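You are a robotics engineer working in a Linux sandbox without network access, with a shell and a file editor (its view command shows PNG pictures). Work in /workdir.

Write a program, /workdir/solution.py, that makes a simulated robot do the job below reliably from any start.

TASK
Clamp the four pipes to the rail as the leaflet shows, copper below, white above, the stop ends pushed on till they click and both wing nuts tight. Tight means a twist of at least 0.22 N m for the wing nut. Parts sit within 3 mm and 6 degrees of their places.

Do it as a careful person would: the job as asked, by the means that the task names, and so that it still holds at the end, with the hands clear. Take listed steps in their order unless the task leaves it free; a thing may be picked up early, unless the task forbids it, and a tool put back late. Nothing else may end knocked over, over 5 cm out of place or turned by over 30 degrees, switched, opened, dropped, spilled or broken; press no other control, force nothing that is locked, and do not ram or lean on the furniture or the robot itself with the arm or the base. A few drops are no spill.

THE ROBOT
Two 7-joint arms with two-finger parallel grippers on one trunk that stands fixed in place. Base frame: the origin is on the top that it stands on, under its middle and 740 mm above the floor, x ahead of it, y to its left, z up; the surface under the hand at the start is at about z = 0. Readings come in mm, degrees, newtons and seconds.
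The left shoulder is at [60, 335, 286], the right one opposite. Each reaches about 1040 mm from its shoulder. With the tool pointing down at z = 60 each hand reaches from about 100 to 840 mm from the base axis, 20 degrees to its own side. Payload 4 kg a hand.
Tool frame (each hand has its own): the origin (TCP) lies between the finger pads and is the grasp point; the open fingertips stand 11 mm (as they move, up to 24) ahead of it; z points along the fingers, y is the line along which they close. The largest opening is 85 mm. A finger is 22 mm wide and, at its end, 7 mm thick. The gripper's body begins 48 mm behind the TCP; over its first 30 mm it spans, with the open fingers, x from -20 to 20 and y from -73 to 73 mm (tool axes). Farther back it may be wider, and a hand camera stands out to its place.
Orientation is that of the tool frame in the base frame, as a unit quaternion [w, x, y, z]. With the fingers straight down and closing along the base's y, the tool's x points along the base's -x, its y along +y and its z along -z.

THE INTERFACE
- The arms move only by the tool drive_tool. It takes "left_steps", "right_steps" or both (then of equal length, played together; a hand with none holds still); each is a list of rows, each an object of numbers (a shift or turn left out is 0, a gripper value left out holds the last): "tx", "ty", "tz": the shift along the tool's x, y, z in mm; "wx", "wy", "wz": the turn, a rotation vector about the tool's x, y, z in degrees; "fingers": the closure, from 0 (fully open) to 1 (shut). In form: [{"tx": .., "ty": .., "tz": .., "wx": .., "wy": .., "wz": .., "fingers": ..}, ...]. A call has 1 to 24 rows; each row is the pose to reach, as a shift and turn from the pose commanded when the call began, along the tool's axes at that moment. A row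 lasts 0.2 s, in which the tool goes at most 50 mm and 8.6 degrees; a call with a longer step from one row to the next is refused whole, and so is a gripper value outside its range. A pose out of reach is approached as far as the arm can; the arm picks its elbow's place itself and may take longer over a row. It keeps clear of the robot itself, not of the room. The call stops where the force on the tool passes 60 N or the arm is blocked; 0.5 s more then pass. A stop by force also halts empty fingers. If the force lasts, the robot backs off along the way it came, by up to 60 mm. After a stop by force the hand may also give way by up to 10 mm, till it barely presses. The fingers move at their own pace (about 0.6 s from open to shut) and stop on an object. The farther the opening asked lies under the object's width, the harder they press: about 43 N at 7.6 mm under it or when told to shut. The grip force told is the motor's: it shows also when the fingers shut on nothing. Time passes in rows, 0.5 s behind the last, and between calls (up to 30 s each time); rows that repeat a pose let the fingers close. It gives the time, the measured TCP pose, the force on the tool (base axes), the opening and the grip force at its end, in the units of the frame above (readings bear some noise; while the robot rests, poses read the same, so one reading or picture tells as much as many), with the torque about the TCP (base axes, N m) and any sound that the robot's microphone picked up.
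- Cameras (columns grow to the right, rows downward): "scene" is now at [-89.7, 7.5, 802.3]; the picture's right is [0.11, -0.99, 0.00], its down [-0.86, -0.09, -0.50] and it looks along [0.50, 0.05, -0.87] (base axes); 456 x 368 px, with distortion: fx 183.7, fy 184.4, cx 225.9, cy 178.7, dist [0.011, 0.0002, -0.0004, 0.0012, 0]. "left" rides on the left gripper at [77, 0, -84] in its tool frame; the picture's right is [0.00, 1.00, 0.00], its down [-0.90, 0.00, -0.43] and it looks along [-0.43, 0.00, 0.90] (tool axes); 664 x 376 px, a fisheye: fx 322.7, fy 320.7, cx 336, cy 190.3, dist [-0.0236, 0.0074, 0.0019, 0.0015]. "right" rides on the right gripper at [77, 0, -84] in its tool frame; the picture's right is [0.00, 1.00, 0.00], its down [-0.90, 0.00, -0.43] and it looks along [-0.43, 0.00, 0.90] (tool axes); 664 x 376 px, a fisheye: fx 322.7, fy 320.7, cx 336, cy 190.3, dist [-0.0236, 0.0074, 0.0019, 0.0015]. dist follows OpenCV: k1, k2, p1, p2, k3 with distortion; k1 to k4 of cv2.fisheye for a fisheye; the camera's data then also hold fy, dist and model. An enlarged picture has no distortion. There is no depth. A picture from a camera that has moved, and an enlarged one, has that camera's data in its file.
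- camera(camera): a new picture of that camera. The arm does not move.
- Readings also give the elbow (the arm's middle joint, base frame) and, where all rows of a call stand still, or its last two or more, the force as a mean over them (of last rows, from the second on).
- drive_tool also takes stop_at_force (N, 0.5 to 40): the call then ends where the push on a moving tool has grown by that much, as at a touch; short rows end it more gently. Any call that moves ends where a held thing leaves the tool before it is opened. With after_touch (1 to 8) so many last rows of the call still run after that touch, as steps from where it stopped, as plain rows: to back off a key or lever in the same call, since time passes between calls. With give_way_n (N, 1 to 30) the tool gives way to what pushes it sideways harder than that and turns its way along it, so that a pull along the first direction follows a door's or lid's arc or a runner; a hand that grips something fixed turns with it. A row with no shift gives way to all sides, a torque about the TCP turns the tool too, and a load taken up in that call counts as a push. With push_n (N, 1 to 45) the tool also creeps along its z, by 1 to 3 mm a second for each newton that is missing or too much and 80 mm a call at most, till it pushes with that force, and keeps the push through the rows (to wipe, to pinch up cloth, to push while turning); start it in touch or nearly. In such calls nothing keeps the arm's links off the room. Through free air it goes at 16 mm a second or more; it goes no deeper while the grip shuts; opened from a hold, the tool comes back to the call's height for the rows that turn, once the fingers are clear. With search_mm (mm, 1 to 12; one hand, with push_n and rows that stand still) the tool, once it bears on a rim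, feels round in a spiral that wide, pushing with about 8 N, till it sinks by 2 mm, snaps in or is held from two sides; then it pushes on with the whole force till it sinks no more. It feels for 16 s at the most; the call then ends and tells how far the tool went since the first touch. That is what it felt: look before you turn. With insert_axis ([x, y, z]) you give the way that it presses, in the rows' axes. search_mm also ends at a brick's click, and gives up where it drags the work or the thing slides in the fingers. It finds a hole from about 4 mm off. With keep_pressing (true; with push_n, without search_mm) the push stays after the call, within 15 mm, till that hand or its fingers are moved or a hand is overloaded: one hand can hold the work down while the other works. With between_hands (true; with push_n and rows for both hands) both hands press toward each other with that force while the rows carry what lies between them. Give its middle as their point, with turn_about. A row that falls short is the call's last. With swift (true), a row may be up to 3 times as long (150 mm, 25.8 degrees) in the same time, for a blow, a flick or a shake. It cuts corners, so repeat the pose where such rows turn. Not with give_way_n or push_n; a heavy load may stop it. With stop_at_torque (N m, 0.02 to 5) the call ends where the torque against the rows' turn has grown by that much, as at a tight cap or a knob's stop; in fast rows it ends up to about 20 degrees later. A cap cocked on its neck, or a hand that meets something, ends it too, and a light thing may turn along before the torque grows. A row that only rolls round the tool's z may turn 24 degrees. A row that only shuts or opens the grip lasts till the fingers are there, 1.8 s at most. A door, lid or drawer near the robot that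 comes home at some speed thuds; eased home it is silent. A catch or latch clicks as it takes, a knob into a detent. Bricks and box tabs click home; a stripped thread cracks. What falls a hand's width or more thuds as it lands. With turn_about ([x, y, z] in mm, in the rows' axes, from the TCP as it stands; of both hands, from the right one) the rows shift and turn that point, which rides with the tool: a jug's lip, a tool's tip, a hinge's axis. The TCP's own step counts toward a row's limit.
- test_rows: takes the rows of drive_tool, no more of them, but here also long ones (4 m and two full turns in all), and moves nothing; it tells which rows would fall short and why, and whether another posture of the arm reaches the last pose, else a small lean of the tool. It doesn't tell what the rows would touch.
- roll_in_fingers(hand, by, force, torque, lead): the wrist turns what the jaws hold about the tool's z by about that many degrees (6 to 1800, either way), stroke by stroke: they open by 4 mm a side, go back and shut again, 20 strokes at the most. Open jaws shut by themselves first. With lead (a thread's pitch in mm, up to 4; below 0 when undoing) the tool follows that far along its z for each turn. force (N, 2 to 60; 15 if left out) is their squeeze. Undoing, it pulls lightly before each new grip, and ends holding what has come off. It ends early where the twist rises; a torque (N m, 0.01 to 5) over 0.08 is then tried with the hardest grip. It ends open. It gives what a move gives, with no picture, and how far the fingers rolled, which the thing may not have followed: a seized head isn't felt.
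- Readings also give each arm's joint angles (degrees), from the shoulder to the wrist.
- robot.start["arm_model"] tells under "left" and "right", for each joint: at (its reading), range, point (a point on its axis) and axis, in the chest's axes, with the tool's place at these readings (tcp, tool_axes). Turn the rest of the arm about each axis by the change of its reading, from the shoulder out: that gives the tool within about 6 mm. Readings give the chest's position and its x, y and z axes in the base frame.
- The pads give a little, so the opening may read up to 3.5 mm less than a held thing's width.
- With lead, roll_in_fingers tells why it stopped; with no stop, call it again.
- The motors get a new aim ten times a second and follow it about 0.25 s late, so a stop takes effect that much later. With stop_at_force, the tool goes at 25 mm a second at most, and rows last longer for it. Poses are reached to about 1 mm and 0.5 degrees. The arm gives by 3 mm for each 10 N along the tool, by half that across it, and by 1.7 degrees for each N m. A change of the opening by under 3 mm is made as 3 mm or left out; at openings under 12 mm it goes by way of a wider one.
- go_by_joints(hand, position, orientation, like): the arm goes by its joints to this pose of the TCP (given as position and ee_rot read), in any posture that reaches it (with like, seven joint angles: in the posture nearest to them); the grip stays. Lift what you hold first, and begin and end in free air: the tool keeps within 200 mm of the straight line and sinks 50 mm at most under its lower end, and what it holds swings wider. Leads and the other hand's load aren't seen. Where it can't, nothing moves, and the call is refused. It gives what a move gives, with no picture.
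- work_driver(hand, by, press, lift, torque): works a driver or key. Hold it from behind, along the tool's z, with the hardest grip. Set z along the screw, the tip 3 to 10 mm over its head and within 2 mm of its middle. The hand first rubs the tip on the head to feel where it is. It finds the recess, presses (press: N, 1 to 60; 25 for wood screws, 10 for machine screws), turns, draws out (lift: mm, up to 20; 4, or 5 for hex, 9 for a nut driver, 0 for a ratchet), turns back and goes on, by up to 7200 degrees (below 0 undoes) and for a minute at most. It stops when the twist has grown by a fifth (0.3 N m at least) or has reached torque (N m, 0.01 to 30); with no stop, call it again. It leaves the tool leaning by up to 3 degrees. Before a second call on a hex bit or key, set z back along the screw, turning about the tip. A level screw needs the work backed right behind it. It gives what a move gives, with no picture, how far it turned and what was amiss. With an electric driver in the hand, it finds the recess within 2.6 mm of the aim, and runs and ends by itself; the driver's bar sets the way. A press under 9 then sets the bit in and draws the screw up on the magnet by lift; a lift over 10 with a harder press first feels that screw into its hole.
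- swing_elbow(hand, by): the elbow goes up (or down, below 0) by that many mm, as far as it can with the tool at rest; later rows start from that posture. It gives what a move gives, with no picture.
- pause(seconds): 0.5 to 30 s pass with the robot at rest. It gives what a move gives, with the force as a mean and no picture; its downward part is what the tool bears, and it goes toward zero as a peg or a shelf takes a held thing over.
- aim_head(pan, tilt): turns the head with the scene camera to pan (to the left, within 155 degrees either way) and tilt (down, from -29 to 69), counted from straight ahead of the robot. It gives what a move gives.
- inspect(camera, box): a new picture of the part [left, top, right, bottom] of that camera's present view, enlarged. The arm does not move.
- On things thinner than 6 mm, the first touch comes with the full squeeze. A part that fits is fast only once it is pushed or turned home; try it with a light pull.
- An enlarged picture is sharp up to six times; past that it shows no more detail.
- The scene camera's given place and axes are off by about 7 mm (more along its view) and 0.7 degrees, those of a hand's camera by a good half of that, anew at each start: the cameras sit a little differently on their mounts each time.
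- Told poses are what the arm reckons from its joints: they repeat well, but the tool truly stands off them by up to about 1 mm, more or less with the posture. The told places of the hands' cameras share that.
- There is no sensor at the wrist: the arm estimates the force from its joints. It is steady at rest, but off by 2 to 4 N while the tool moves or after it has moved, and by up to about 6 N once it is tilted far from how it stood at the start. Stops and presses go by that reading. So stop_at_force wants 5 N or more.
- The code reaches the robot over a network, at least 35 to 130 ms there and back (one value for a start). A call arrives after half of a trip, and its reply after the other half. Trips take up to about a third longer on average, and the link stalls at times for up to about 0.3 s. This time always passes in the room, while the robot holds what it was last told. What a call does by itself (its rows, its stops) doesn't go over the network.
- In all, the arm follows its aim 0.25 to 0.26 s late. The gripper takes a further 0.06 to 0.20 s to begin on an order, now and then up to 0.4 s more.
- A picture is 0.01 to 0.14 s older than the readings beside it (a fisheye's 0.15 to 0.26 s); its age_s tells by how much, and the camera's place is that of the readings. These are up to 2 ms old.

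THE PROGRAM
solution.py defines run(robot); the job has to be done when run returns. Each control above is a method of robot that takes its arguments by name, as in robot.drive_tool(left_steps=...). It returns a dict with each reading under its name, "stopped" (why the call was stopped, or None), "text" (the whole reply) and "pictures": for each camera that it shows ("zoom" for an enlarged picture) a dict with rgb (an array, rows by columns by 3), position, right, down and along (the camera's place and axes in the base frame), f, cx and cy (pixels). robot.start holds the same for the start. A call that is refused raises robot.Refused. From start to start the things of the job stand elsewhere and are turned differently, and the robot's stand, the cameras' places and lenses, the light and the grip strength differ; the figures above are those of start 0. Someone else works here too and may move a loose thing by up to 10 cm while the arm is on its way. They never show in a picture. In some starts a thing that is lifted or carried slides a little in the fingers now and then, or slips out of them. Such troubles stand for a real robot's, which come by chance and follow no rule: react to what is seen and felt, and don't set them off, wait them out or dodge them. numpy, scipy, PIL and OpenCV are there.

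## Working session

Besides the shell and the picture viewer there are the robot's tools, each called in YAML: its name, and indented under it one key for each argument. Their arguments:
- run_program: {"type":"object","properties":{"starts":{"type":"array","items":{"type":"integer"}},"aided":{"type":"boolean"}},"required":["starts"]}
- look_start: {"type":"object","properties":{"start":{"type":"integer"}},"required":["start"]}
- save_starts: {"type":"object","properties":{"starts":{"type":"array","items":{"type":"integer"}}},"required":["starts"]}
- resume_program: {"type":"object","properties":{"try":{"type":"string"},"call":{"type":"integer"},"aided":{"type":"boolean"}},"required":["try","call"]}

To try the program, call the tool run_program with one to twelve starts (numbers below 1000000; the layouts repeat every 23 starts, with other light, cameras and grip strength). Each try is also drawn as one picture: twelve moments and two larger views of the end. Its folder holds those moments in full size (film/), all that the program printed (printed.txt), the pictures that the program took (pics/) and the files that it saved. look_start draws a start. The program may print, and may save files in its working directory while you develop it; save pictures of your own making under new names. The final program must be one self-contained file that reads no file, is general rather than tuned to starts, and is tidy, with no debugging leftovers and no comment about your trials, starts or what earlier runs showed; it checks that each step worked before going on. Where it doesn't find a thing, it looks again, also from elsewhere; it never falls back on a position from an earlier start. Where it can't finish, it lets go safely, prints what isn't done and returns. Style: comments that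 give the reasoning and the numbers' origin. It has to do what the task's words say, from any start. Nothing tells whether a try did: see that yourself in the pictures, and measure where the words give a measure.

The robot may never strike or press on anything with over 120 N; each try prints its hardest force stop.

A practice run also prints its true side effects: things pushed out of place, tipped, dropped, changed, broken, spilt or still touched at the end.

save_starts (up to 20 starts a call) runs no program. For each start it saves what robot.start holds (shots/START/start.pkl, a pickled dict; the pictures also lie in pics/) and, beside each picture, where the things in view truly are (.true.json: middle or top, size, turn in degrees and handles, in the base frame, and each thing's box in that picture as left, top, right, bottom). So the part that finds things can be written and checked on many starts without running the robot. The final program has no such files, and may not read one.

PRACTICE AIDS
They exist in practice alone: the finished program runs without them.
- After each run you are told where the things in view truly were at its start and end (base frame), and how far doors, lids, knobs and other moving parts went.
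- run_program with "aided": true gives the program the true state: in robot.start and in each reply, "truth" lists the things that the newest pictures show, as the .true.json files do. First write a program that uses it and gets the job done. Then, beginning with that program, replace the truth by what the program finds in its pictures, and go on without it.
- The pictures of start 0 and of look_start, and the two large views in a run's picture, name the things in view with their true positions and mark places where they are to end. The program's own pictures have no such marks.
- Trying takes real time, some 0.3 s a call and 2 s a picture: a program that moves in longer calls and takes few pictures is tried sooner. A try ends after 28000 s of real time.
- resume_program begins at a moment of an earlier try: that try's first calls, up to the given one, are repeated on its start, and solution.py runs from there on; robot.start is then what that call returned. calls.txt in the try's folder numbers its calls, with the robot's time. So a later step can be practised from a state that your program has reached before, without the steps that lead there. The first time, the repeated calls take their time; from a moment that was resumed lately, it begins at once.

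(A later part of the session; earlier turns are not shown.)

```bash
cd /workdir; cat src/d_maps.py src/e_arms.py
```

```text
# ------------------------------------------------------------- finding things on the table

CELL = 1.5                                  # mm; about a pixel of a survey picture
MAP_CORNER = np.array([-300.0, -700.0])     # the map covers all that the hands can reach
GROUND = grid(np.arange(-700, 700, CELL), np.arange(-300, 1000, CELL), [0])[:, [1, 0, 2]].reshape(934, -1, 3)


def to_cells(points):
    return (np.asarray(points)[..., :2] - MAP_CORNER) / CELL


def disc(radius):
    return cv2.getStructuringElement(cv2.MORPH_ELLIPSE, (2 * round(radius / CELL) + 1,) * 2)


def largest_outline(mask):
    outlines = cv2.findContours(mask.astype(np.uint8), cv2.RETR_EXTERNAL, cv2.CHAIN_APPROX_SIMPLE)[0]
    return cv2.convexHull(max(outlines, key=cv2.contourArea)) if outlines else None


def halo(points, margin, count=48):
    """Points spread evenly along a loop that runs round the given ones at a margin."""
    angles = np.linspace(0, 2 * np.pi, 25)
    ways = np.c_[np.cos(angles), np.sin(angles)]
    loop = points[(points @ ways.T).argmax(0)] + margin * ways
    lengths = np.r_[0, np.cumsum(np.linalg.norm(np.diff(loop, axis=0), axis=1))]
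    stations = np.linspace(0, lengths[-1], count, endpoint=False)
    return np.c_[np.interp(stations, lengths, loop[:, 0]), np.interp(stations, lengths, loop[:, 1])]


class View:
    """A wide picture, laid flat on the table's plane and sorted into colours."""

    def __init__(self, picture, screens):
        self.picture, self.eye = picture, picture.eye
        pixels = picture.project(GROUND)
        # The fisheye's rim is dark, and flatter than 53 degrees things hide each other.
        self.open = (picture.shows(pixels) & (np.linalg.norm(pixels - picture.centre, axis=2) < 330)
                     & (np.linalg.norm(GROUND[..., :2] - self.eye[:2], axis=2) < 1.3 * self.eye[2])).astype(np.uint8)
        for body in screens:
            self.cover(body)
        logs = np.log(cv2.GaussianBlur(picture.rgb.astype(np.float32), (0, 0), 0.6) + 8)
        tones = np.dstack([logs.mean(2), -np.diff(logs, axis=2)])
        # The wood's own colour takes out the cast of the light and the camera. Against it, grey lies
        # at -0.19 in log red over green and at -0.38 in log green over blue.
        woody = cv2.inRange(tones, (4.2, 0.1, 0.25), (6, 0.45, 0.8)) > 0
        wood = np.median(tones[woody], axis=0) if woody.any() else np.float32([4.9, 0.21, 0.39])
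        light, red, warm = sample(tones - wood, pixels).transpose(2, 0, 1)
        green = (red < -0.25) & (red - warm / 2 < -0.18)
        grey = (0.19 * red + 0.38 * warm < -0.09) & ~green
        self.colours = {
            "wood": (np.abs(red) < 0.12) & (warm > -0.15) & (warm < 0.25) & (light > -0.9),
            "green": green, "grey": grey & (light > -1.3), "dark": (grey | (light < -1.6)) & ~green & (light < -0.2),
            "light": grey & (light > -0.45), "copper": red > 0.25, "yellow": (warm > 0.3) & (np.abs(red) < 0.25)}

    def flat(self, points):
        """The cells in front of which the camera sees these points."""
        heights = self.eye[2] - points[:, 2:]
        return to_cells(self.eye[:2] + (points[:, :2] - self.eye[:2]) * self.eye[2] / heights)

    def cover(self, body, margin=4):
        """Leave out what a known body hides."""
        for skin in body.model.skins:
            points = apply(body.pose, skin)
            points = points[points[:, 2] < self.eye[2] - 25]
            if len(points):
                outline = cv2.convexHull(self.flat(points).round().astype(np.int32))
                cv2.fillConvexPoly(self.open, outline, 0)
                cv2.polylines(self.open, [outline], True, 0, round(2 * margin / CELL))

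    def share(self, *colours):
        return (np.any([self.colours[colour] for colour in colours], axis=0) & (self.open > 0)).astype(np.float32)

    def filled(self, body, share):
        """The mean of a share over a body's outline."""
        return sample(share, self.flat(apply(body.pose, body.model.core))[None]).mean()

    def seeds(self, colour, region):
        """The middles of the colour's blobs: where it is denser than round about."""
        share = self.share(colour) * region
        density = cv2.GaussianBlur(share, (0, 0), 9 / CELL) - 0.5 * cv2.blur(share, (round(90 / CELL),) * 2)
        peaks = density == cv2.dilate(density, np.ones((round(32 / CELL),) * 2, np.uint8))
        return np.argwhere((density > 0.2) & peaks)[:, ::-1] * CELL + MAP_CORNER

    def match(self, kind, rest, seed, share, yellow):
        """The pose near a seed in which a thing's outline is best filled with its colour, and free of
        it outside; and the difference of the two shares, as a score. A rough search leads a fine one."""
        marked = kind.yellow is not None
        anchor = kind.yellow.mean(0) if marked else np.zeros(3)
        rest = shift(*-apply(rest, anchor)[:2]) @ rest
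        spot = seed + (self.eye[:2] - seed) * apply(rest, anchor)[2] / self.eye[2]
        reach = 10 if marked else 0.6 * kind.model.radius
        step = min(30, np.degrees(12 / np.linalg.norm(apply(rest, kind.model.points)[:, :2], axis=1).max()))
        yaws = np.arange(0, 360 if marked else 180, step)
        for shifts in (grid(*[span(reach, reach / 4)] * 2), grid(*[span(reach / 4, reach / 12)] * 2)):
            def mean(image, cells):
                return sample(image, cells + shifts[:, None] / CELL).mean(1)

            scores = []
            for yaw in yaws:
                place = pose([*spot, 0], Z * yaw) @ rest
                scores.append(mean(share, self.flat(apply(place, kind.model.core)))
                              - mean(share, halo(self.flat(apply(place, kind.model.points)), 4 / CELL)))
                if marked:
                    scores[-1] *= np.minimum(2 * mean(yellow, self.flat(apply(place, (kind.yellow + anchor) / 2))), 1)
            best = np.unravel_index(np.argmax(scores), np.shape(scores))
            spot, yaw = spot + shifts[best[1]], yaws[best[0]]
            yaws = yaw + span(step / 2, step / 4)
        return np.max(scores), pose([*spot, 0], Z * yaw) @ rest

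    def find(self, kinds, region, least=0.42):
        """The things of these kinds in the region, best first; each hides its place from the later ones."""
        matches, found = [], []
        for kind in kinds:
            shares = self.share(*kind.colours), self.share("yellow")
            for seed in self.seeds(kind.colours[-1], region):
                rests = [self.match(kind, kind.rests[0], seed, *shares)]
                if least / 2 < rests[0][0]:
                    rests += [self.match(kind, rest, seed, *shares) for rest in kind.rests[1:]]
                best = max(score for score, _ in rests)
                if best > least:
                    matches.append((best, kind, [place for score, place in rests if score > 0.75 * best]))
        for score, kind, guesses in sorted(matches, key=lambda match: -match[0]):
            if self.filled(Body(kind.model, guesses[0]), self.share(*kind.colours)) > 0.5:
                # From afar, heights are hard to tell, so the likeliest one stands if it fits at all.
                fit = best_fit(self.picture, kind, [guess for guess in guesses if abs(guess - guesses[0])[2, 3] < 0.5])
                if fit.support < 0.55:
                    fit = best_fit(self.picture, kind, guesses)
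                found.append(Part(kind, fit.pose, score * fit.support, guesses))
                self.cover(found[-1].body)
        return found


class Part:
    """A thing on the table; `trust` says from 0 to 1 how well it has been recognised, and
    `guesses` are other ways in which it may lie."""

    def __init__(self, kind, place, trust=1.0, guesses=()):
        self.kind, self.pose, self.trust, self.guesses = kind, place, trust, list(guesses)

    @property
    def body(self):
        return Body(self.kind.model, self.pose)

    @property
    def core(self):
        return apply(self.pose, self.kind.model.core)

    def overlaps(self, other):
        """Whether, seen from above, a third of either part lies on the other."""
        near = np.linalg.norm((self.core[:, None] - other.core)[..., :2], axis=2) < 6
        return max(near.any(0).mean(), near.any(1).mean()) > 1 / 3


def best_fit(picture, kind, guesses, screens=(), reach=4):
    """The best fit of a thing that rests on something level. An outline hardly tells its ends apart,
    nor a small thing's sides, so the guesses are also tried turned round."""
    turn = np.degrees(reach / kind.model.radius)
    trials = grid(span(reach, 1.3), span(reach, 1.3), [0], [0], [0], span(turn, turn / 2))
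    yaws = range(0, 360, 90) if kind.model.radius < 30 else (0,) if kind.yellow is not None else (0, 180)
    fits = [Fit(picture, kind.model, pose(guess[:3, 3], spin(Z, yaw)[:3, :3] @ guess[:3, :3]), shift(*guess[:3, 3]),
                [reach, reach, FIXED, FIXED, FIXED, 2 * turn], screens, trials) for guess in guesses for yaw in yaws]
    # The first guess is the likeliest, and another has to beat it clearly.
    return max(fits, key=lambda fit: fit.merit + (0.06 * len(fit.points) if fit in fits[:len(yaws)] else 0))


# -------------------------------------------------------------------------------- arms

def tool_pose(position, yaw, pitch=0.0):
    """Fingers down, with the camera behind them looking toward `yaw`; they lean that way by `pitch`."""
    return pose(position, Z * yaw) @ spin(Y, 180 - pitch)


def yaw_and_pitch(tool):
    yaw = heading(tool[:3, 1]) - 90
    return yaw, np.degrees(np.arctan2(tool[:3, 2] @ spin(Z, yaw)[:3, 0], -tool[2, 2]))


# The fingers swing as they close: the closure, and how far the tips stand ahead of the TCP, by opening.
OPENINGS = (0, 21.7, 29.4, 38.4, 51.1, 68.5, 85.2)
CLOSURES = (1, 0.75, 0.65, 0.55, 0.4, 0.2, 0)
TIPS = (24.1, 24.2, 24, 22.9, 21, 17, 11)
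WIDE_OPEN, SHUT = 85, 0
PAD = 11.0      # half a finger's width


def tip(opening):
    return np.interp(opening, OPENINGS, TIPS)


@functools.lru_cache(None)
def finger_model(opening):
    """The gripper's front, which its camera sees: the palm, and for each finger its tip, pad and knuckle."""
    inner, end = opening / 2, tip(opening)
    solids = [block(-20, 20, -73, 73, -80, -48)]
    for turn in (FLAT, ABOUT):
        solids += [block(-PAD, PAD, inner, inner + 6.5, end - 7, end, turn),
                   block(-PAD, PAD, inner, inner + 13, end - 38, end - 7, turn),
                   block(-20, 20, inner, inner + 28, -48, end - 38, turn)]
    return Model(solids)


@functools.lru_cache(None)
def hand_model(opening):
    """The same with the gripper's body, the camera and its bracket, and the wrist."""
    return Model(finger_model(opening).solids + [post(43, -138, -80), block(-54, 92, -14, 14, -121, -85),
                                                 block(-46, 78, -48, 48, -170, -138), post(48, -355, -170)])


def raised(frame, height):
    return shift(z=height) @ frame


def creep(start, end, step):
    """Poses a short row apart, for a gentle touch."""
    return [blend(start, end, share) for share in np.linspace(0, 1, int(gap(start, end)[0] / step) + 2)]


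def sweep(start, goal, corners, turn, count):
    """Tool poses along a line through some corners. The hand turns about the upright by `turn`,
    while its lean goes over from that of the start to that of the goal."""
    shares = np.linspace(0, 1, count)
    lengths = np.r_[0, np.cumsum(np.linalg.norm(np.diff(corners, axis=0), axis=1) + 1e-6)]
    leans = [unit(np.cross(tool[:3, 2], Z)) * np.arccos(np.clip(-tool[2, 2], -1, 1)) for tool in (start, goal)]
    path = np.tile(np.eye(4), (count, 1, 1))
    path[:, :3, 3] = np.transpose([np.interp(shares * lengths[-1], lengths, column) for column in corners.T])
    path[:, :3, :3] = (Rotation.from_rotvec(leans[0] + np.outer(shares, leans[1] - leans[0]))
                       * Rotation.from_rotvec(np.outer(shares, Z * turn), degrees=True)
                       * Rotation.from_rotvec(-leans[0])).as_matrix() @ start[:3, :3]
    return list(path)


class Chain:
    """An arm's joints, from the robot's own model of them."""

    WRIST, UPPER_ARM, FOREARM = 310.0, 420.8, 314.4     # between the joints' points in that model

    def __init__(self, start, side):
        model, chest = start["arm_model"][side], pose(start["chest position"], np.transpose(start["chest axes"]))
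        self.zero, self.ranges = np.array(model["at"]), np.array(model["range"])
        self.points, self.axes = apply(chest, model["point"]), unit(model["axis"] @ chest[:3, :3].T)
        self.tool = chest @ pose(model["tcp"], np.transpose(model["tool_axes"]))
        self.shoulder = np.r_[self.points[0, :2], self.points[1, 2]]

    def reckon(self, joints):
        """For rows of joint angles: the tool's poses, and how they change with each joint (in m and rad)."""
        frames, points, axes = np.tile(np.eye(4), (len(joints), 1, 1)), [], []
        for point, axis, angles in zip(self.points, self.axes, (joints - self.zero).T):
            points.append(frames[:, :3, :3] @ point + frames[:, :3, 3])
            axes.append(frames[:, :3, :3] @ axis)
            frames[:, :3, :3] = frames[:, :3, :3] @ Rotation.from_rotvec(np.outer(angles, axis), degrees=True).as_matrix()
            frames[:, :3, 3] = points[-1] - frames[:, :3, :3] @ point
        frames = frames @ self.tool
        return frames, np.dstack([np.cross(axes, frames[:, :3, 3] - points) / 1000, axes]).transpose(1, 2, 0)

    def strain(self, joints):
        """What it costs to be near the joints' ends, or near a straight wrist. That has to spin to
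        follow the tool, and may come out of it bent the other way, with little turn left."""
        margins = np.minimum(joints - self.ranges[:, 0], self.ranges[:, 1] - joints) / (30, 20, 100, 20, 100, 18, 40)
        margins = np.concatenate([margins, (joints[..., 5:6] - 5) / 30], -1)
        return 6 * (np.clip(1 - margins, 0, 1.5) ** 2).sum(-1)

    def rehearse(self, joints, paths):
        """The strain along each of some equally long paths. The robot follows rows with the least
        motion of its joints, and so does this."""
        joints, strains = np.tile(joints, (len(paths), 1)), []
        for goals in np.swapaxes(paths, 0, 1):
            for _ in range(3):
                frames, slopes = self.reckon(joints)
                errors = np.c_[(goals - frames)[:, :3, 3] / 1000,
                               Rotation.from_matrix(goals[:, :3, :3] @ frames[:, :3, :3].swapaxes(1, 2)).as_rotvec()]
                steps = slopes.swapaxes(1, 2) @ np.linalg.solve(slopes @ slopes.swapaxes(1, 2) + 1e-4 * np.eye(6), errors[..., None])
                joints = np.clip(joints + np.degrees(steps[..., 0]), *self.ranges.T)
            strains.append(self.strain(joints) + 20 * (np.linalg.norm(errors, axis=1) > 0.02))
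        return np.transpose(strains)

    def elbow(self, tool):
        """The highest place of the elbow for a pose, and the wrist's place, both from the shoulder."""
        line = apply(tool, -self.WRIST * Z) - self.shoulder
        length = np.linalg.norm(line)
        along = min((self.UPPER_ARM ** 2 - self.FOREARM ** 2 + length ** 2) / (2 * length), self.UPPER_ARM)
        return along * unit(line) + np.sqrt(self.UPPER_ARM ** 2 - along ** 2) * unit(Z - line * line[2] / length ** 2), line

    def cost(self, tool):
        """What it costs to hold a pose with the elbow up. The joints' ranges are alike both ways,
        so the signs of the angles don't matter."""
        elbow, wrist = self.elbow(tool)
        forearm, hinge = unit(wrist - elbow), unit(np.cross(Z, wrist))
        bend = np.cross(forearm, tool[:3, 2])
        cosines = [1, 1, 1, unit(elbow) @ forearm, unit(bend) @ hinge, forearm @ tool[:3, 2], -unit(bend) @ tool[:3, 1]]
        joints = np.degrees(np.arccos(np.clip(cosines, -1, 1)))
        # Right over the shoulder the arm has to swing round. On its way across, it has to pass before the mast.
        across = -wrist[1] / self.shoulder[1]
        margins = np.array([np.hypot(wrist[0], wrist[1]) - 60, self.shoulder[0] + wrist[0] / across + 10 if across > 0.85 else 70])
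        if margins.min() < 0 or not (10 < joints[3] < 146 and joints[4] < 135 and 8 < joints[5] < 122):
            return np.inf
        return self.strain(joints) + 6 * (np.maximum(1 - margins / (180, 70), 0) ** 2).sum()


HOVER = 110.0       # this high over its place, even the lowest clamp clears the stud's tip


class Arm:
    """One arm with its hand and camera."""

    def __init__(self, robot, readings, side):
        self.robot, self.readings, self.side = robot, readings, side
        self.sign = 1 if side == "left" else -1
        self.chain = Chain(robot.start, side)
        self.aim = self.pose            # the pose last commanded, from which rows count
        self.lens = robot.start["pictures"][side]
        self.mount = inverse(self.pose) @ Picture(self.lens).told
        self.correction = np.eye(4)     # of the camera's pose, from the calibration
        self.rail = None                # the rail's pose as this arm reckons it
        self.load = None                # the part in the hand, with its pose in the tool's frame
        self.width = 0                  # of what the fingers last closed on

    def call(self, control, **arguments):
        reply = getattr(self.robot, control)(**arguments)
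        self.readings.update(reply)
        return reply

    def read(self, name):
        return np.array(self.readings[f"{self.side}_{name}"], float)

    @property
    def pose(self):
        return pose(self.read("position"), Rotation.from_quat(np.roll(self.read("ee_rot"), -1)).as_matrix())

    @property
    def opening(self):
        return round(float(self.read("width")))

    @property
    def roll(self):
        """The last joint's angle from its stop; it falls as the hand turns clockwise, seen from above."""
        return 180 - self.sign * self.read("joint angles")[6]

    @property
    def fingers(self):
        return Body(finger_model(self.opening), self.pose)

    def row(self, goal, opening=None):
        row = dict(zip(("tx", "ty", "tz", "wx", "wy", "wz"), twist(inverse(self.aim) @ goal).tolist()))
        return row if opening is None else dict(row, fingers=float(np.interp(opening, OPENINGS, CLOSURES)))

    def drive(self, path, opening=None, **options):
        """Follow a list of poses, and end at rest. Returns the reply, which tells of a stop."""
        poses = []
        for start, end in zip([self.aim] + path, path):
            distance, angle = gap(start, end)
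            count = int(max(distance / 48, angle / 8.3)) + 1
            poses += [blend(start, end, (i + 1) / count) for i in range(count)]
        # 20 rows turn by less than half a turn, so that their rotation vectors don't wrap round.
        for first in range(0, len(poses), 20):
            chunk = poses[first:first + 20]
            rows = [self.row(goal, opening) for goal in chunk + chunk[-1:]]
            reply = self.call("drive_tool", **{f"{self.side}_steps": rows}, **options)
            self.follow(chunk[-1], reply)
            self.mind_load()
            if reply["stopped"]:
                break
        return reply

    def mind_load(self):
        """The pads give by up to 3.5 mm; fingers that have closed further have lost their load."""
        if self.load and self.opening < self.width - 6:
            name, self.load = self.load.kind.name, None
            raise Setback(f"the {name} slipped out of the {self.side} hand")

    def follow(self, goal, reply):
        """Keep track of the commanded pose, which isn't told. A stop leaves it about where the tool
        is. In free air the measured pose is blended in, as errors in the rows' axes would add up."""
        way = goal[:3, 3] - self.aim[:3, 3]
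        if reply["stopped"] and gap(self.aim, goal)[1] < 1:
            self.aim = shift(*unit(way) * (unit(way) @ (self.pose - self.aim)[:3, 3])) @ self.aim
        else:
            self.aim = goal
        distance, angle = gap(self.aim, self.pose)
        if np.linalg.norm(self.read("wrist_force")) < 8 and (distance > 4 or angle > 2):
            self.aim = self.pose
        elif np.linalg.norm(self.read("wrist_force")) < 4 and not reply["stopped"]:
            self.aim = blend(self.aim, self.pose, 0.4)

    def move(self, path, opening=None):
        """Follow a path through free air."""
        reply = self.drive(path, opening)
        distance, angle = gap(self.pose, path[-1])
        if reply["stopped"] or distance > 6 or angle > 3:
            self.aim = self.pose
            raise Setback(f"the {self.side} arm didn't arrive: {reply['stopped'] or 'out of reach'}")

    def feel(self, goal, slow=4.0, beyond=0.0, force=6):
        """Go straight to a pose and on beyond it, till something is touched. The stop comes 0.25 s late,
        so the last stretch is taken slowly. Returns by how much the tool is short of the pose."""
        way = unit((goal - self.aim)[:3, 3])
        # The force reading drifts while the arm moves; an early stop is only believed if it recurs.
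        for threshold in (force, force + 5):
            near = shift(*-way * np.clip(way @ (goal - self.aim)[:3, 3], 0, slow)) @ goal
            reply = self.drive(creep(near, shift(*way * beyond) @ goal, 1.2), stop_at_force=threshold)
            short = way @ (goal - self.pose)[:3, 3]
            if not reply["stopped"] or short < 1.5:
                break
        return short

    def grip(self, opening):
        """Only move the fingers; such a row lasts till they are there."""
        self.call("drive_tool", **{f"{self.side}_steps": [{"fingers": self.row(self.aim, opening)["fingers"]}]})

    def close_on(self, width):
        self.grip(SHUT)
        self.width = width
        if not -5 < self.opening - width < 3:
            found = self.opening
            self.grip(max(found, width) + 12)
            raise Setback(f"the {self.side} hand closed to {found} mm instead of {width}")

    def leave(self, opening):
        """Let go, and rise."""
        self.load = None
        self.grip(opening)
        self.move([raised(self.aim, HOVER)])

    def reaches(self, path):
        rows, last = [self.row(goal) for goal in path], np.zeros(3)
        for row in rows:    # past half a turn, the rotation vector has to run on rather than wrap round
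            turn = np.array([row["wx"], row["wy"], row["wz"]])
            last = min(turn, turn - 360 * unit(turn), key=lambda choice: np.linalg.norm(choice - last))
            row.update(zip(("wx", "wy", "wz"), last.tolist()))
        try:
            reply = self.robot.test_rows(**{f"{self.side}_steps": rows})
        except self.robot.Refused:
            return False
        return "every row is in reach" in reply["text"]

    def bearing(self, point):
        return heading(point - self.chain.shoulder)

    def lift_elbow(self):
        """Rows let the elbow wander to the side."""
        drop = (self.chain.shoulder + self.chain.elbow(self.pose)[0] - self.read("elbow"))[2]
        if drop > 25:
            with contextlib.suppress(self.robot.Refused):
                self.call("swing_elbow", hand=self.side, by=float(drop + 10))
                log("  elbow", drop, self.read("joint angles"), twist(inverse(self.aim) @ self.pose))

    def lookout(self, point, yaw, pitch, distance, aside=0):
        """The tool's pose from which a point is seen a little above the fingers."""
        tool = tool_pose((0, 0, 0), yaw, pitch)
        return shift(*(point - apply(tool @ self.mount, (aside, -0.1 * distance, distance)))) @ tool

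    def develop(self, data):
        """A picture's told place differs from the hand's by up to a millimetre; what counts is the hand's."""
        turn = Picture(data).told[:3, :3] @ self.mount[:3, :3].T
        return Picture(dict(data, position=self.pose[:3, 3] + turn @ self.mount[:3, 3]), self.correction)

    def look(self):
        return self.develop(self.call("camera", camera=self.side)["pictures"][self.side])

    def look_at(self, body, margin=12):
        """An enlarged picture of a body and a margin round it."""
        pixels = Picture(self.lens).project(apply(body.pose, body.model.points), self.pose @ self.mount @ self.correction)
        size = np.array(self.lens["rgb"].shape[1::-1])
        scale = self.lens["f"] / np.linalg.norm((self.pose @ self.mount - body.pose)[:3, 3])
        low = np.clip(pixels.min(0) - margin * scale, 0, size - 110)
        high = np.clip(pixels.max(0) + margin * scale, low + 110, size)     # sharp up to six times
        reply = self.call("inspect", camera=self.side, box=[int(value) for value in (*low, *high)])
        return self.develop(reply["pictures"]["zoom"])
```

```bash
cd /workdir; cat src/f_table.py src/g_plans.py src/h_job.py
```

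```text
# ------------------------------------------------------------------ what is on the table

# The robot's own mast (foot, plate and pole) and the columns of its arms, measured in the hands' pictures.
ROBOT_BODIES = [Body(Model([post(51, 0, 80), block(-116, 66, -25, 25, 78, 104), post(18, 104, 118, shift(-88)),
                            post(17, 0, 700, pose((-5, 0, 100), Y * -11))]), FLAT),
                Body(Model([post(50, 0, 340)]), shift(60, 330)), Body(Model([post(50, 0, 340)]), shift(60, -330))]
# The wood that a pipe or a cover starts on, in that part's frame.
RACK = Model([block(-92, 92, -48, 48, -25, -15), block(-92, -68, -48, 48, -25, -5), block(68, 92, -48, 48, -25, -5)])
BATTEN = Model([block(-14, 14, -35, 35, -16, -5)])
NEEDED = {GREEN: 4, BLACK: 2, COVER: 2, COPPER: 2, WHITE: 2, STOP_END: 4, NUT: 2}
SURE, POSSIBLE = 0.45, 0.22     # of a part's trust


class Table:
    """All that has been seen of the table and the things on it."""

    def __init__(self):
        self.bare = np.zeros(GROUND.shape[:2], bool)    # where wood has been seen
        self.top = np.zeros(GROUND.shape[:2], np.uint8)
        self.rail, self.leaflet, self.stands = None, [], []
        self.loose, self.fitted = [], []                # the poses of fitted parts are in the rail's frame

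    def assembly(self, rail=None, without=None):
        rail = self.rail if rail is None else rail
        return [] if rail is None else [Body(RAIL.model, rail)] + [
            Body(part.kind.model, rail @ part.pose) for part in self.fitted if part is not without]

    def bodies(self, without=None):
        return (ROBOT_BODIES + self.leaflet + self.stands + self.assembly()
                + [part.body for part in self.loose if part is not without])

    def missing(self, kinds):
        parts = self.fitted + [part for part in self.loose if part.trust > SURE]
        return [kind for kind in kinds if sum(part.kind is kind for part in parts) < NEEDED[kind]]

    def map(self, view):
        """Add the wood that a view shows. The top is the outline round the largest stretch of it."""
        self.bare |= cv2.morphologyEx(view.share("wood"), cv2.MORPH_OPEN, disc(4)) > 0
        outline = largest_outline(self.bare)
        if outline is not None:
            self.top = cv2.fillConvexPoly(np.zeros_like(self.top), outline, 1)

    def find_leaflet(self):
        """The leaflet hides the largest part of the top. Its foot is that part's longest side toward
        the rail, and from there it leans back at 45 degrees."""
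        hidden = self.top & ~self.bare
        cv2.circle(hidden, to_cells(self.rail[:3, 3]).astype(int).tolist(), round(160 / CELL), 0, -1)
        outline = largest_outline(cv2.morphologyEx(hidden, cv2.MORPH_OPEN, disc(20)))
        if outline is None:
            return
        corners = cv2.approxPolyDP(outline, 8 / CELL, True)[:, 0] * CELL + MAP_CORNER
        sides = np.roll(corners, -1, 0) - corners
        middles, backs = corners + sides / 2, sides @ [[0, 1], [-1, 0]]
        backs *= np.sign((backs * (corners.mean(0) - middles)).sum(1))[:, None]
        foot = (backs * unit(middles - self.rail[:2, 3])).sum(1).argmax()
        half = max(np.linalg.norm(sides[foot]), 420) / 2 + 25
        slope = pose([*middles[foot], 0], Z * heading(backs[foot])) @ spin(Y, -47)
        self.leaflet = [Body(Model([block(-3, 420, -half, half, -60, 0)]), slope)]

    def note(self, view):
        """Bring the list of loose parts up to date with a view."""
        for body in self.leaflet + self.assembly():
            view.cover(body)
        wood = view.share("wood")
        self.loose = [part for part in self.loose if view.filled(part.body, wood) < 0.6]
        for part in self.loose:
            if part.trust > 0.6 and view.filled(part.body, wood) < 0.2:
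                view.cover(part.body)
        # Large things first, since a corner of one may pass for a small one.
        region = cv2.dilate(self.top, np.ones((25, 25), np.uint8))
        for kinds in ([COPPER, WHITE], [GREEN], [BLACK, COVER], [STOP_END, NUT]):
            for part in view.find(kinds, region):
                self.add(part)

    def holds(self, part):
        return sample(self.top, to_cells(part.core)[None]).mean() > 0.7

    def add(self, part):
        """Take a find into the list, unless it is off the top or a better one is in its place."""
        if part.trust < POSSIBLE or not self.holds(part):
            return
        rivals = [other for other in self.loose if part.overlaps(other)]
        if all(part.trust > other.trust for other in rivals):
            self.loose = [other for other in self.loose if other not in rivals] + [part]
            stand = {COPPER: RACK, WHITE: RACK, COVER: BATTEN}.get(part.kind)
            if stand and part.trust > SURE and not self.fitted:
                self.stands = [body for body in self.stands if gap(body.pose, part.pose)[0] > 20]
                self.stands.append(Body(stand, level(part.pose) @ shift(z=part.kind.rests[0][2, 3] - part.pose[2, 3])))

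    def free_spots(self, origin):
        """A few places to set a part down, with their costs: roomy, well inside the top, handy for
        both arms and not far from where the part comes from."""
        spots = grid(np.arange(160, 660, 35), np.arange(-280, 300, 35))
        spots = spots[sample(cv2.erode(self.top, disc(55)), to_cells(spots)[None])[0] > 0]
        rings = [circle_samples(radius, 5, 15)[:, :3] for radius in (10, 30, 50, 70, 90)]
        bodies, costs = self.bodies(), []
        for spot in spots:
            free = next((count for count, ring in enumerate(rings) if clearance(ring + [*spot, 0], bodies) < 12), len(rings))
            costs.append(len(rings) - free + np.linalg.norm(spot - (380, 30)) / 200 + np.linalg.norm(spot - origin) / 400)
        chosen = []
        for index in np.argsort(costs):
            if len(chosen) < 4 and all(np.linalg.norm(spots[index] - spot) > 70 for _, spot in chosen):
                chosen.append((costs[index], spots[index]))
        return chosen


# ---------------------------------------------------------------------------- planning

# `hold` is the part's pose in the tool's frame. `placement` is its place in the rail's frame, or None
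# if it is only to be set down elsewhere, with the hand at `last_pitch`.
Plan = namedtuple("Plan", "cost arm part grasp hold width placement last_pitch opening", defaults=[None])


def same_way_up(first, second):
    return first[2, :3] @ second[2, :3] > 0.9


def placements(kind, place, goal):
    """The poses that count as the goal and that a part can be brought into without tipping it."""
    return [goal @ twin for twin in kind.twins if same_way_up(goal @ twin, place)]


def plain_grasps(kind):
    """Grasps across a part's width, in its level frame, each with a cost for being off the middle,
    and whether the part can be fitted in it. A stop end is pushed on with the camera over its mouth
    and the wrist not leaning toward the other hand; a nut is turned about the tool's axis."""
    for facing, offset, pitch in itertools.product((0, 180), kind.offsets, (0, -15, 15, -30, 30)):
        lean = np.radians(pitch)
        height = PAD * abs(np.sin(lean)) - kind.dip
        fingertips = tool_pose((offset - height * np.tan(lean), 0, height), 0, pitch)
        yield (abs(offset) / 25 + abs(pitch) / 15, spin(Z, facing) @ fingertips @ shift(z=-tip(kind.widths[1])),
               {STOP_END: facing == 0 and pitch <= 0, NUT: pitch == 0}.get(kind, True))


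def tipping_grasps(kind, place):
    """Grasps for a quarter turn, with their holds, widths and the part's pose after it. The hand leans 45
    degrees one way to take the part and the other way to leave it, so the face that the fingers point
    to comes to lie below. The pads' corners stay 1.3 mm inside that face and the present bottom."""
    inset = PAD * np.sin(np.pi / 4) + 1.3
    stands_round = kind.is_round and abs(place[2, 0]) > 0.7
    for roll, (axis, width), facing, way in itertools.product(
            range(0, 180 if stands_round else 1, 30), kind.widths.items(), (-90, 90), (-1, 1)):
        part = place @ spin(X, roll)
        frame = pose(part[:3, 3], Z * (heading(part[:3, axis]) + facing))
        tipped = frame @ spin(Y, 90 * way) @ inverse(frame) @ part
        if abs(part[2, axis]) < 0.3 and any(placements(kind, tipped, rest) for rest in kind.rests):
            x, _, z = apply(inverse(frame) @ part, kind.model.points).T
            fingertips = (way * min((way * x).max() - inset, 7), 0, max(z.min() + inset, -7))
            grasp = frame @ tool_pose(fingertips, 0, 45 * way) @ shift(z=-tip(width))
            yield grasp, inverse(grasp) @ part, width, tipped


def turns_needed(kind, place, goal, most=2):
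    if placements(kind, place, goal):
        return 0
    later = [turns_needed(kind, tipped, goal, most - 1) for *_, tipped in tipping_grasps(kind, place) if most]
    return 1 + min(later, default=np.inf)


def room(tool, width, bodies, margins=(20, 12, 8)):
    """What it costs to bring the open hand down to a pose, and the opening that suits it best."""
    options = []
    for margin in margins:
        points = Body(hand_model(width + margin), tool).points
        least = min(clearance(points + height * Z, bodies) for height in (0, 20, 50, HOVER))
        options.append(((max(9 - least, 0) / 4) ** 2 + (margins[0] - margin) / 8 if least > 2 else np.inf, width + margin))
        if least > 9:
            break
    return min(options)


def cheapest(candidates, complete):
    """The best of some plans whose costs can only grow when they are worked out in full."""
    best = None
    for candidate in sorted(candidates, key=lambda candidate: candidate.cost):
        if candidate.cost >= (best.cost if best else np.inf):
            break
        candidate = complete(candidate)
        if candidate.cost < (best.cost if best else np.inf):
            best = candidate
    return best


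class Planner:
    """Chooses arms, grasps and places to set things down."""

    def __init__(self, table, arms):
        self.table, self.arms = table, arms
        self.barred = []    # pairs of an arm and a pose that it turned out not to reach

    def strain(self, arm, tool):
        if any(arm is other and np.less(gap(tool, place), (12, 10)).all() for other, place in self.barred):
            return np.inf
        return max(arm.chain.cost(tool), arm.chain.cost(raised(tool, HOVER)))

    def options(self, part, goal, fitters):
        """Ways to take a part: to fit it, to tip it toward the right way up, or to move it where it is handier."""
        kind, turns = part.kind, turns_needed(part.kind, part.pose, goal)
        # Two turns are seldom needed, so first look at a part that may lie otherwise than it seemed.
        base = 6 * turns - 4 * (turns == 2 and bool(part.guesses)) + 12 * (part.trust < SURE)
        for arm in self.arms:
            def plan(cost, grasp, hold, width, placement, last_pitch):
                cost += base + self.strain(arm, grasp) + gap(arm.aim, grasp)[0] / 400
                return Plan(cost, arm, part, grasp, hold, width, placement, last_pitch)

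            for cost, relative, suits in plain_grasps(kind) if turns == 0 else ():
                grasp = level(part.pose) @ relative
                hold = inverse(grasp) @ part.pose
                for placement in placements(kind, part.pose, goal) if suits and arm in fitters else ():
                    target = arm.rail @ placement @ inverse(hold)
                    yield plan(cost + self.strain(arm, target), grasp, hold, kind.widths[1], placement, None)
                yield plan(cost + 12, grasp, hold, kind.widths[1], None, yaw_and_pitch(grasp)[1])
            for grasp, hold, width, tipped in tipping_grasps(kind, part.pose) if turns else ():
                if turns_needed(kind, tipped, goal, 1) < turns:
                    yield plan(0.5 * (arm not in fitters), grasp, hold, width, None, -yaw_and_pitch(grasp)[1])

    def choose(self, parts, goal, fitters):
        """The best plan for getting one of these parts to the goal, or None."""
        def complete(plan):
            bodies = self.table.bodies(plan.part)
            cost, opening = room(plan.grasp, plan.width, bodies, (10,) if plan.part.kind is COVER else (20, 12, 8))
            if plan.placement is not None and cost < np.inf:
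                cost += room(self.table.rail @ plan.placement @ inverse(plan.hold), plan.width, bodies, (12, 8))[0]
            return plan._replace(cost=plan.cost + cost, opening=opening)

        return cheapest([plan for part in parts for plan in self.options(part, goal, fitters)], complete)

    def parking(self, arm, pitch, goal, fitters):
        """The best way for a hand at this pitch to set its load down, with the next grasp in mind."""
        kind, hold, bodies = arm.load.kind, arm.load.pose, self.table.bodies()
        tool = tool_pose((0, 0, 0), 0, pitch)
        # Whatever the part's tilt in the fingers, it is to lie square on the table.
        axis = np.abs((tool @ hold)[2, :3]).argmax()
        up = (tool @ hold)[:3, axis] * np.sign((tool @ hold)[2, axis])
        tool = pose(turn=np.degrees(np.cross(up, Z))) @ tool
        points = apply(tool @ hold, kind.model.points)
        tool = shift(*-(tool @ hold)[:2, 3], -points[:, 2].min()) @ tool
        candidates = []
        for (cost, spot), yaw in itertools.product(self.table.free_spots(arm.aim[:2, 3]), range(0, 360, 30)):
            target = pose([*spot, 0], Z * yaw) @ tool
            candidates.append(Plan(cost + self.strain(arm, target) + gap(arm.aim, target)[1] / 200, arm,
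                                   Part(kind, target @ hold), target, hold, arm.width, None, pitch))

        def complete(plan):
            cost, opening = room(plan.grasp, plan.width, bodies, (16, 10))
            if clearance(plan.part.body.points, bodies) < 10 or not self.table.holds(plan.part):
                cost = np.inf
            if cost < np.inf and goal is not None:
                later = self.choose([plan.part], goal, fitters)
                cost += min(later.cost if later else np.inf, 30) / 2
            return plan._replace(cost=plan.cost + cost, opening=opening)

        return cheapest(sorted(candidates, key=lambda plan: plan.cost)[:24], complete)


# ----------------------------------------------------------------------------- the job

# Places to look from, for the left hand (x, y, z, yaw, pitch); the right hand mirrors them.
FIRST_LOOKS = [(560, 170, 340, 180, -15), (330, 230, 360, 180, -15), (210, 130, 360, 90, -15)]
MORE_LOOKS = [[(250, 300, 260, 180, 10), (300, 0, 260, 135, -10), (480, 60, 260, 90, -15), (650, 250, 260, 90, -15),
               (680, 400, 260, 90, -15)],
              [(100, 130, 280, -130, 20), (-80, 130, 260, -90, 20)]]
PARK = (400, 560, 380)                          # beside the work and over the leaflet
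PASSAGE = [(320, 170), (110, 115), (-110, 115)]  # between an arm's column and the mast


class Job:
    """The two arms, and what is known of the table."""

    def __init__(self, robot):
        readings = dict(robot.start)
        self.robot, self.table = robot, Table()
        self.arms = [Arm(robot, readings, side) for side in ("left", "right")]
        self.planner = Planner(self.table, self.arms)

    def other(self, arm):
        return self.arms[arm is self.arms[0]]

    # ---- moving about

    def route(self, arm, goal, then, opening):
        """A path that keeps the hand and its load clear of the room, and that the arm can follow
        on to the poses `then`. Paths may rise, go by the passage, and turn the wrist either way."""
        start = arm.aim
        passage = np.array(PASSAGE) * (1, arm.sign)
        detours = [passage[:0]] + [passage[i:j][::way] for i in range(3) for j in range(i + 1, 4)
                                   for way in ((1, -1) if j > i + 1 else (1,))]
        least_turn = wrap(yaw_and_pitch(goal)[0] - yaw_and_pitch(start)[0])
        onward = [blend(first, second, share) for first, second in zip([goal, *then], then) for share in (0.5, 1)]
        paths, costs, rehearsals = [], [], []
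        for height, detour, turn in itertools.product((0, 200, 270, 380), detours, least_turn + np.array([-360, 0, 360])):
            ends = np.maximum([start[2, 3], goal[2, 3]], height)
            rises = ends - (start[2, 3], goal[2, 3])
            if abs(turn) > 440 or (height and rises.sum() < 10):
                continue
            corners = np.c_[np.vstack([start[:2, 3], detour, goal[:2, 3]]), np.linspace(*ends, len(detour) + 2)]
            length = np.linalg.norm(np.diff(corners, axis=0), axis=1).sum()
            path = sweep(start, goal, corners, turn, min(int(max(length / 47, abs(turn) / 24)) + 2, 19))
            # A pose is repeated at a corner, which the lagging arm would cut.
            paths.append(path[:1] * 2 * bool(rises[0]) + path[1:-1] + path[-1:] * 2 * bool(rises[1]) + [goal])
            costs.append((length + 2 * rises.sum()) / 200 + abs(turn) / 150)
            path = sweep(start, goal, corners, turn, 20)
            rehearsals.append([(start + path[0]) / 2] + path + [blend(path[-1], goal, 0.5), goal] + onward)
        strains = arm.chain.rehearse(arm.read("joint angles"), np.array(rehearsals))
        costs += strains.max(1) / 2 + strains[:, -1]
        points = Body(hand_model(opening), FLAT).points
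        if arm.load:
            points = np.vstack([points, arm.load.body.points])
        bodies = self.table.bodies() + [Body(hand_model(WIDE_OPEN), self.other(arm).pose)]
        margin = min(18, *[clearance(apply(tool, points), bodies) - 2 for tool in (start, goal)])
        clear = (paths[index] for index in np.argsort(costs) if all(
            clearance(apply(tool, points), bodies) > margin
            for first, second in zip([start] + paths[index], paths[index]) for tool in creep(first, second, 25)[1:]))
        for path in itertools.islice(clear, 5):
            if arm.reaches(path + list(then)):
                return path
        raise OutOfReach(f"the {arm.side} arm has no way to {goal[:3, 3].round()}")

    def travel(self, arm, goal, then=(), alone=True, opening=WIDE_OPEN):
        """Go to a pose through free air, with the other arm out of the way; an empty hand opens."""
        if alone:
            self.park(self.other(arm))
        arm.lift_elbow()
        if arm.load:
            arm.move(self.route(arm, goal, then, arm.opening))
        else:
            arm.move(self.route(arm, goal, then, opening), opening)

    def go_to_any(self, arm, goals):
        """Go to the handiest of some poses that the arm can get to."""
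        for goal in sorted(goals, key=lambda tool: arm.chain.cost(tool) + gap(arm.aim, tool)[1] / 200)[:4]:
            with contextlib.suppress(OutOfReach):
                return self.travel(arm, goal)
        raise OutOfReach(f"the {arm.side} arm has no way to {goals[0][:3, 3].round()}")

    def park(self, arm):
        """Go aside, with the hand turned about as it is now, but away from the last joint's ends."""
        place = np.array(PARK) * (1, arm.sign, 1)
        if np.linalg.norm(arm.aim[:3, 3] - place) > 20:
            roll = np.clip(-arm.sign * arm.read("joint angles")[6], -100, 100)
            self.travel(arm, tool_pose(place, arm.bearing(place) + 180 + roll), alone=False)

    # ---- looking

    def tour(self, looks):
        """Yield an arm with a wide picture from each of the places that it can get to."""
        for arm in sorted(self.arms, key=lambda arm: abs(arm.aim[1, 3])):
            for x, y, z, yaw, pitch in looks:
                with contextlib.suppress(OutOfReach):
                    self.travel(arm, tool_pose((x, arm.sign * y, z), arm.sign * yaw, pitch))
                    yield arm, arm.look()

    def view(self, picture, fingers):
        view = View(picture, ROBOT_BODIES + [fingers])
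        self.table.map(view)
        return view

    def survey(self):
        """Find the rail, calibrate both cameras on it, and then find the leaflet and the parts."""
        shots, rails = [], []
        for looks in (FIRST_LOOKS, MORE_LOOKS[0]):
            for arm, picture in self.tour(looks):
                shots.append((arm, picture, arm.fingers))
                rails += self.view(picture, arm.fingers).find([RAIL], self.table.top)
            rail = max(rails, key=lambda part: part.trust, default=None)
            if rail and rail.trust > POSSIBLE:
                break
        else:
            raise Setback("the rail wasn't found")
        self.table.rail = rail.pose
        self.table.find_leaflet()
        for arm in sorted(self.arms, key=lambda arm: abs(arm.aim[1, 3])):
            self.calibrate(arm)
        self.table.bare[:] = False
        views = [self.view(picture.corrected(arm.correction), fingers) for arm, picture, fingers in shots]
        self.table.find_leaflet()
        for view in views:
            self.table.note(view)
        self.search(MORE_LOOKS, NEEDED)

    def search(self, tours, kinds):
        """Look from more places for as long as parts of these kinds are missing."""
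        for looks in tours:
            if self.table.missing(kinds):
                for arm, picture in self.tour(looks):
                    self.table.note(self.view(picture, arm.fingers))
                    if not self.table.missing(kinds):
                        return

    def calibrate(self, arm):
        """Views from four sides tell the camera's offset, which turns with the hand, from the rail's place."""
        bearing, fits = arm.bearing(self.table.rail[:3, 3]), []
        for roll, pitch, distance, aside in ((50, -15, 300, -100), (135, 10, 290, 100), (225, -25, 310, -100),
                                             (310, 0, 290, 100), (180, -10, 350, 0), (90, -10, 350, 0)):
            if len(fits) < 4:
                with contextlib.suppress(OutOfReach):
                    self.travel(arm, arm.lookout(self.table.rail[:3, 3], bearing + roll, pitch, distance, aside))
                    picture = arm.look_at(Body(RAIL.model, self.table.rail), 25)
                    fit = Fit(picture, RAIL.model, self.table.rail, self.table.rail, [9, 9, 7, 1, 1, 2], [arm.fingers],
                              grid(span(18, 1.5), span(18, 1.5), span(9, 4.5), [0], [0], span(1.5, 0.75)))
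                    fits += [fit] if fit.support > 0.55 else []
        if len(fits) < 3:
            raise Setback(f"the {arm.side} camera doesn't see the rail well enough")
        arm.correction, arm.rail = calibrate(fits, self.table.rail)
        self.table.rail = arm.rail
```

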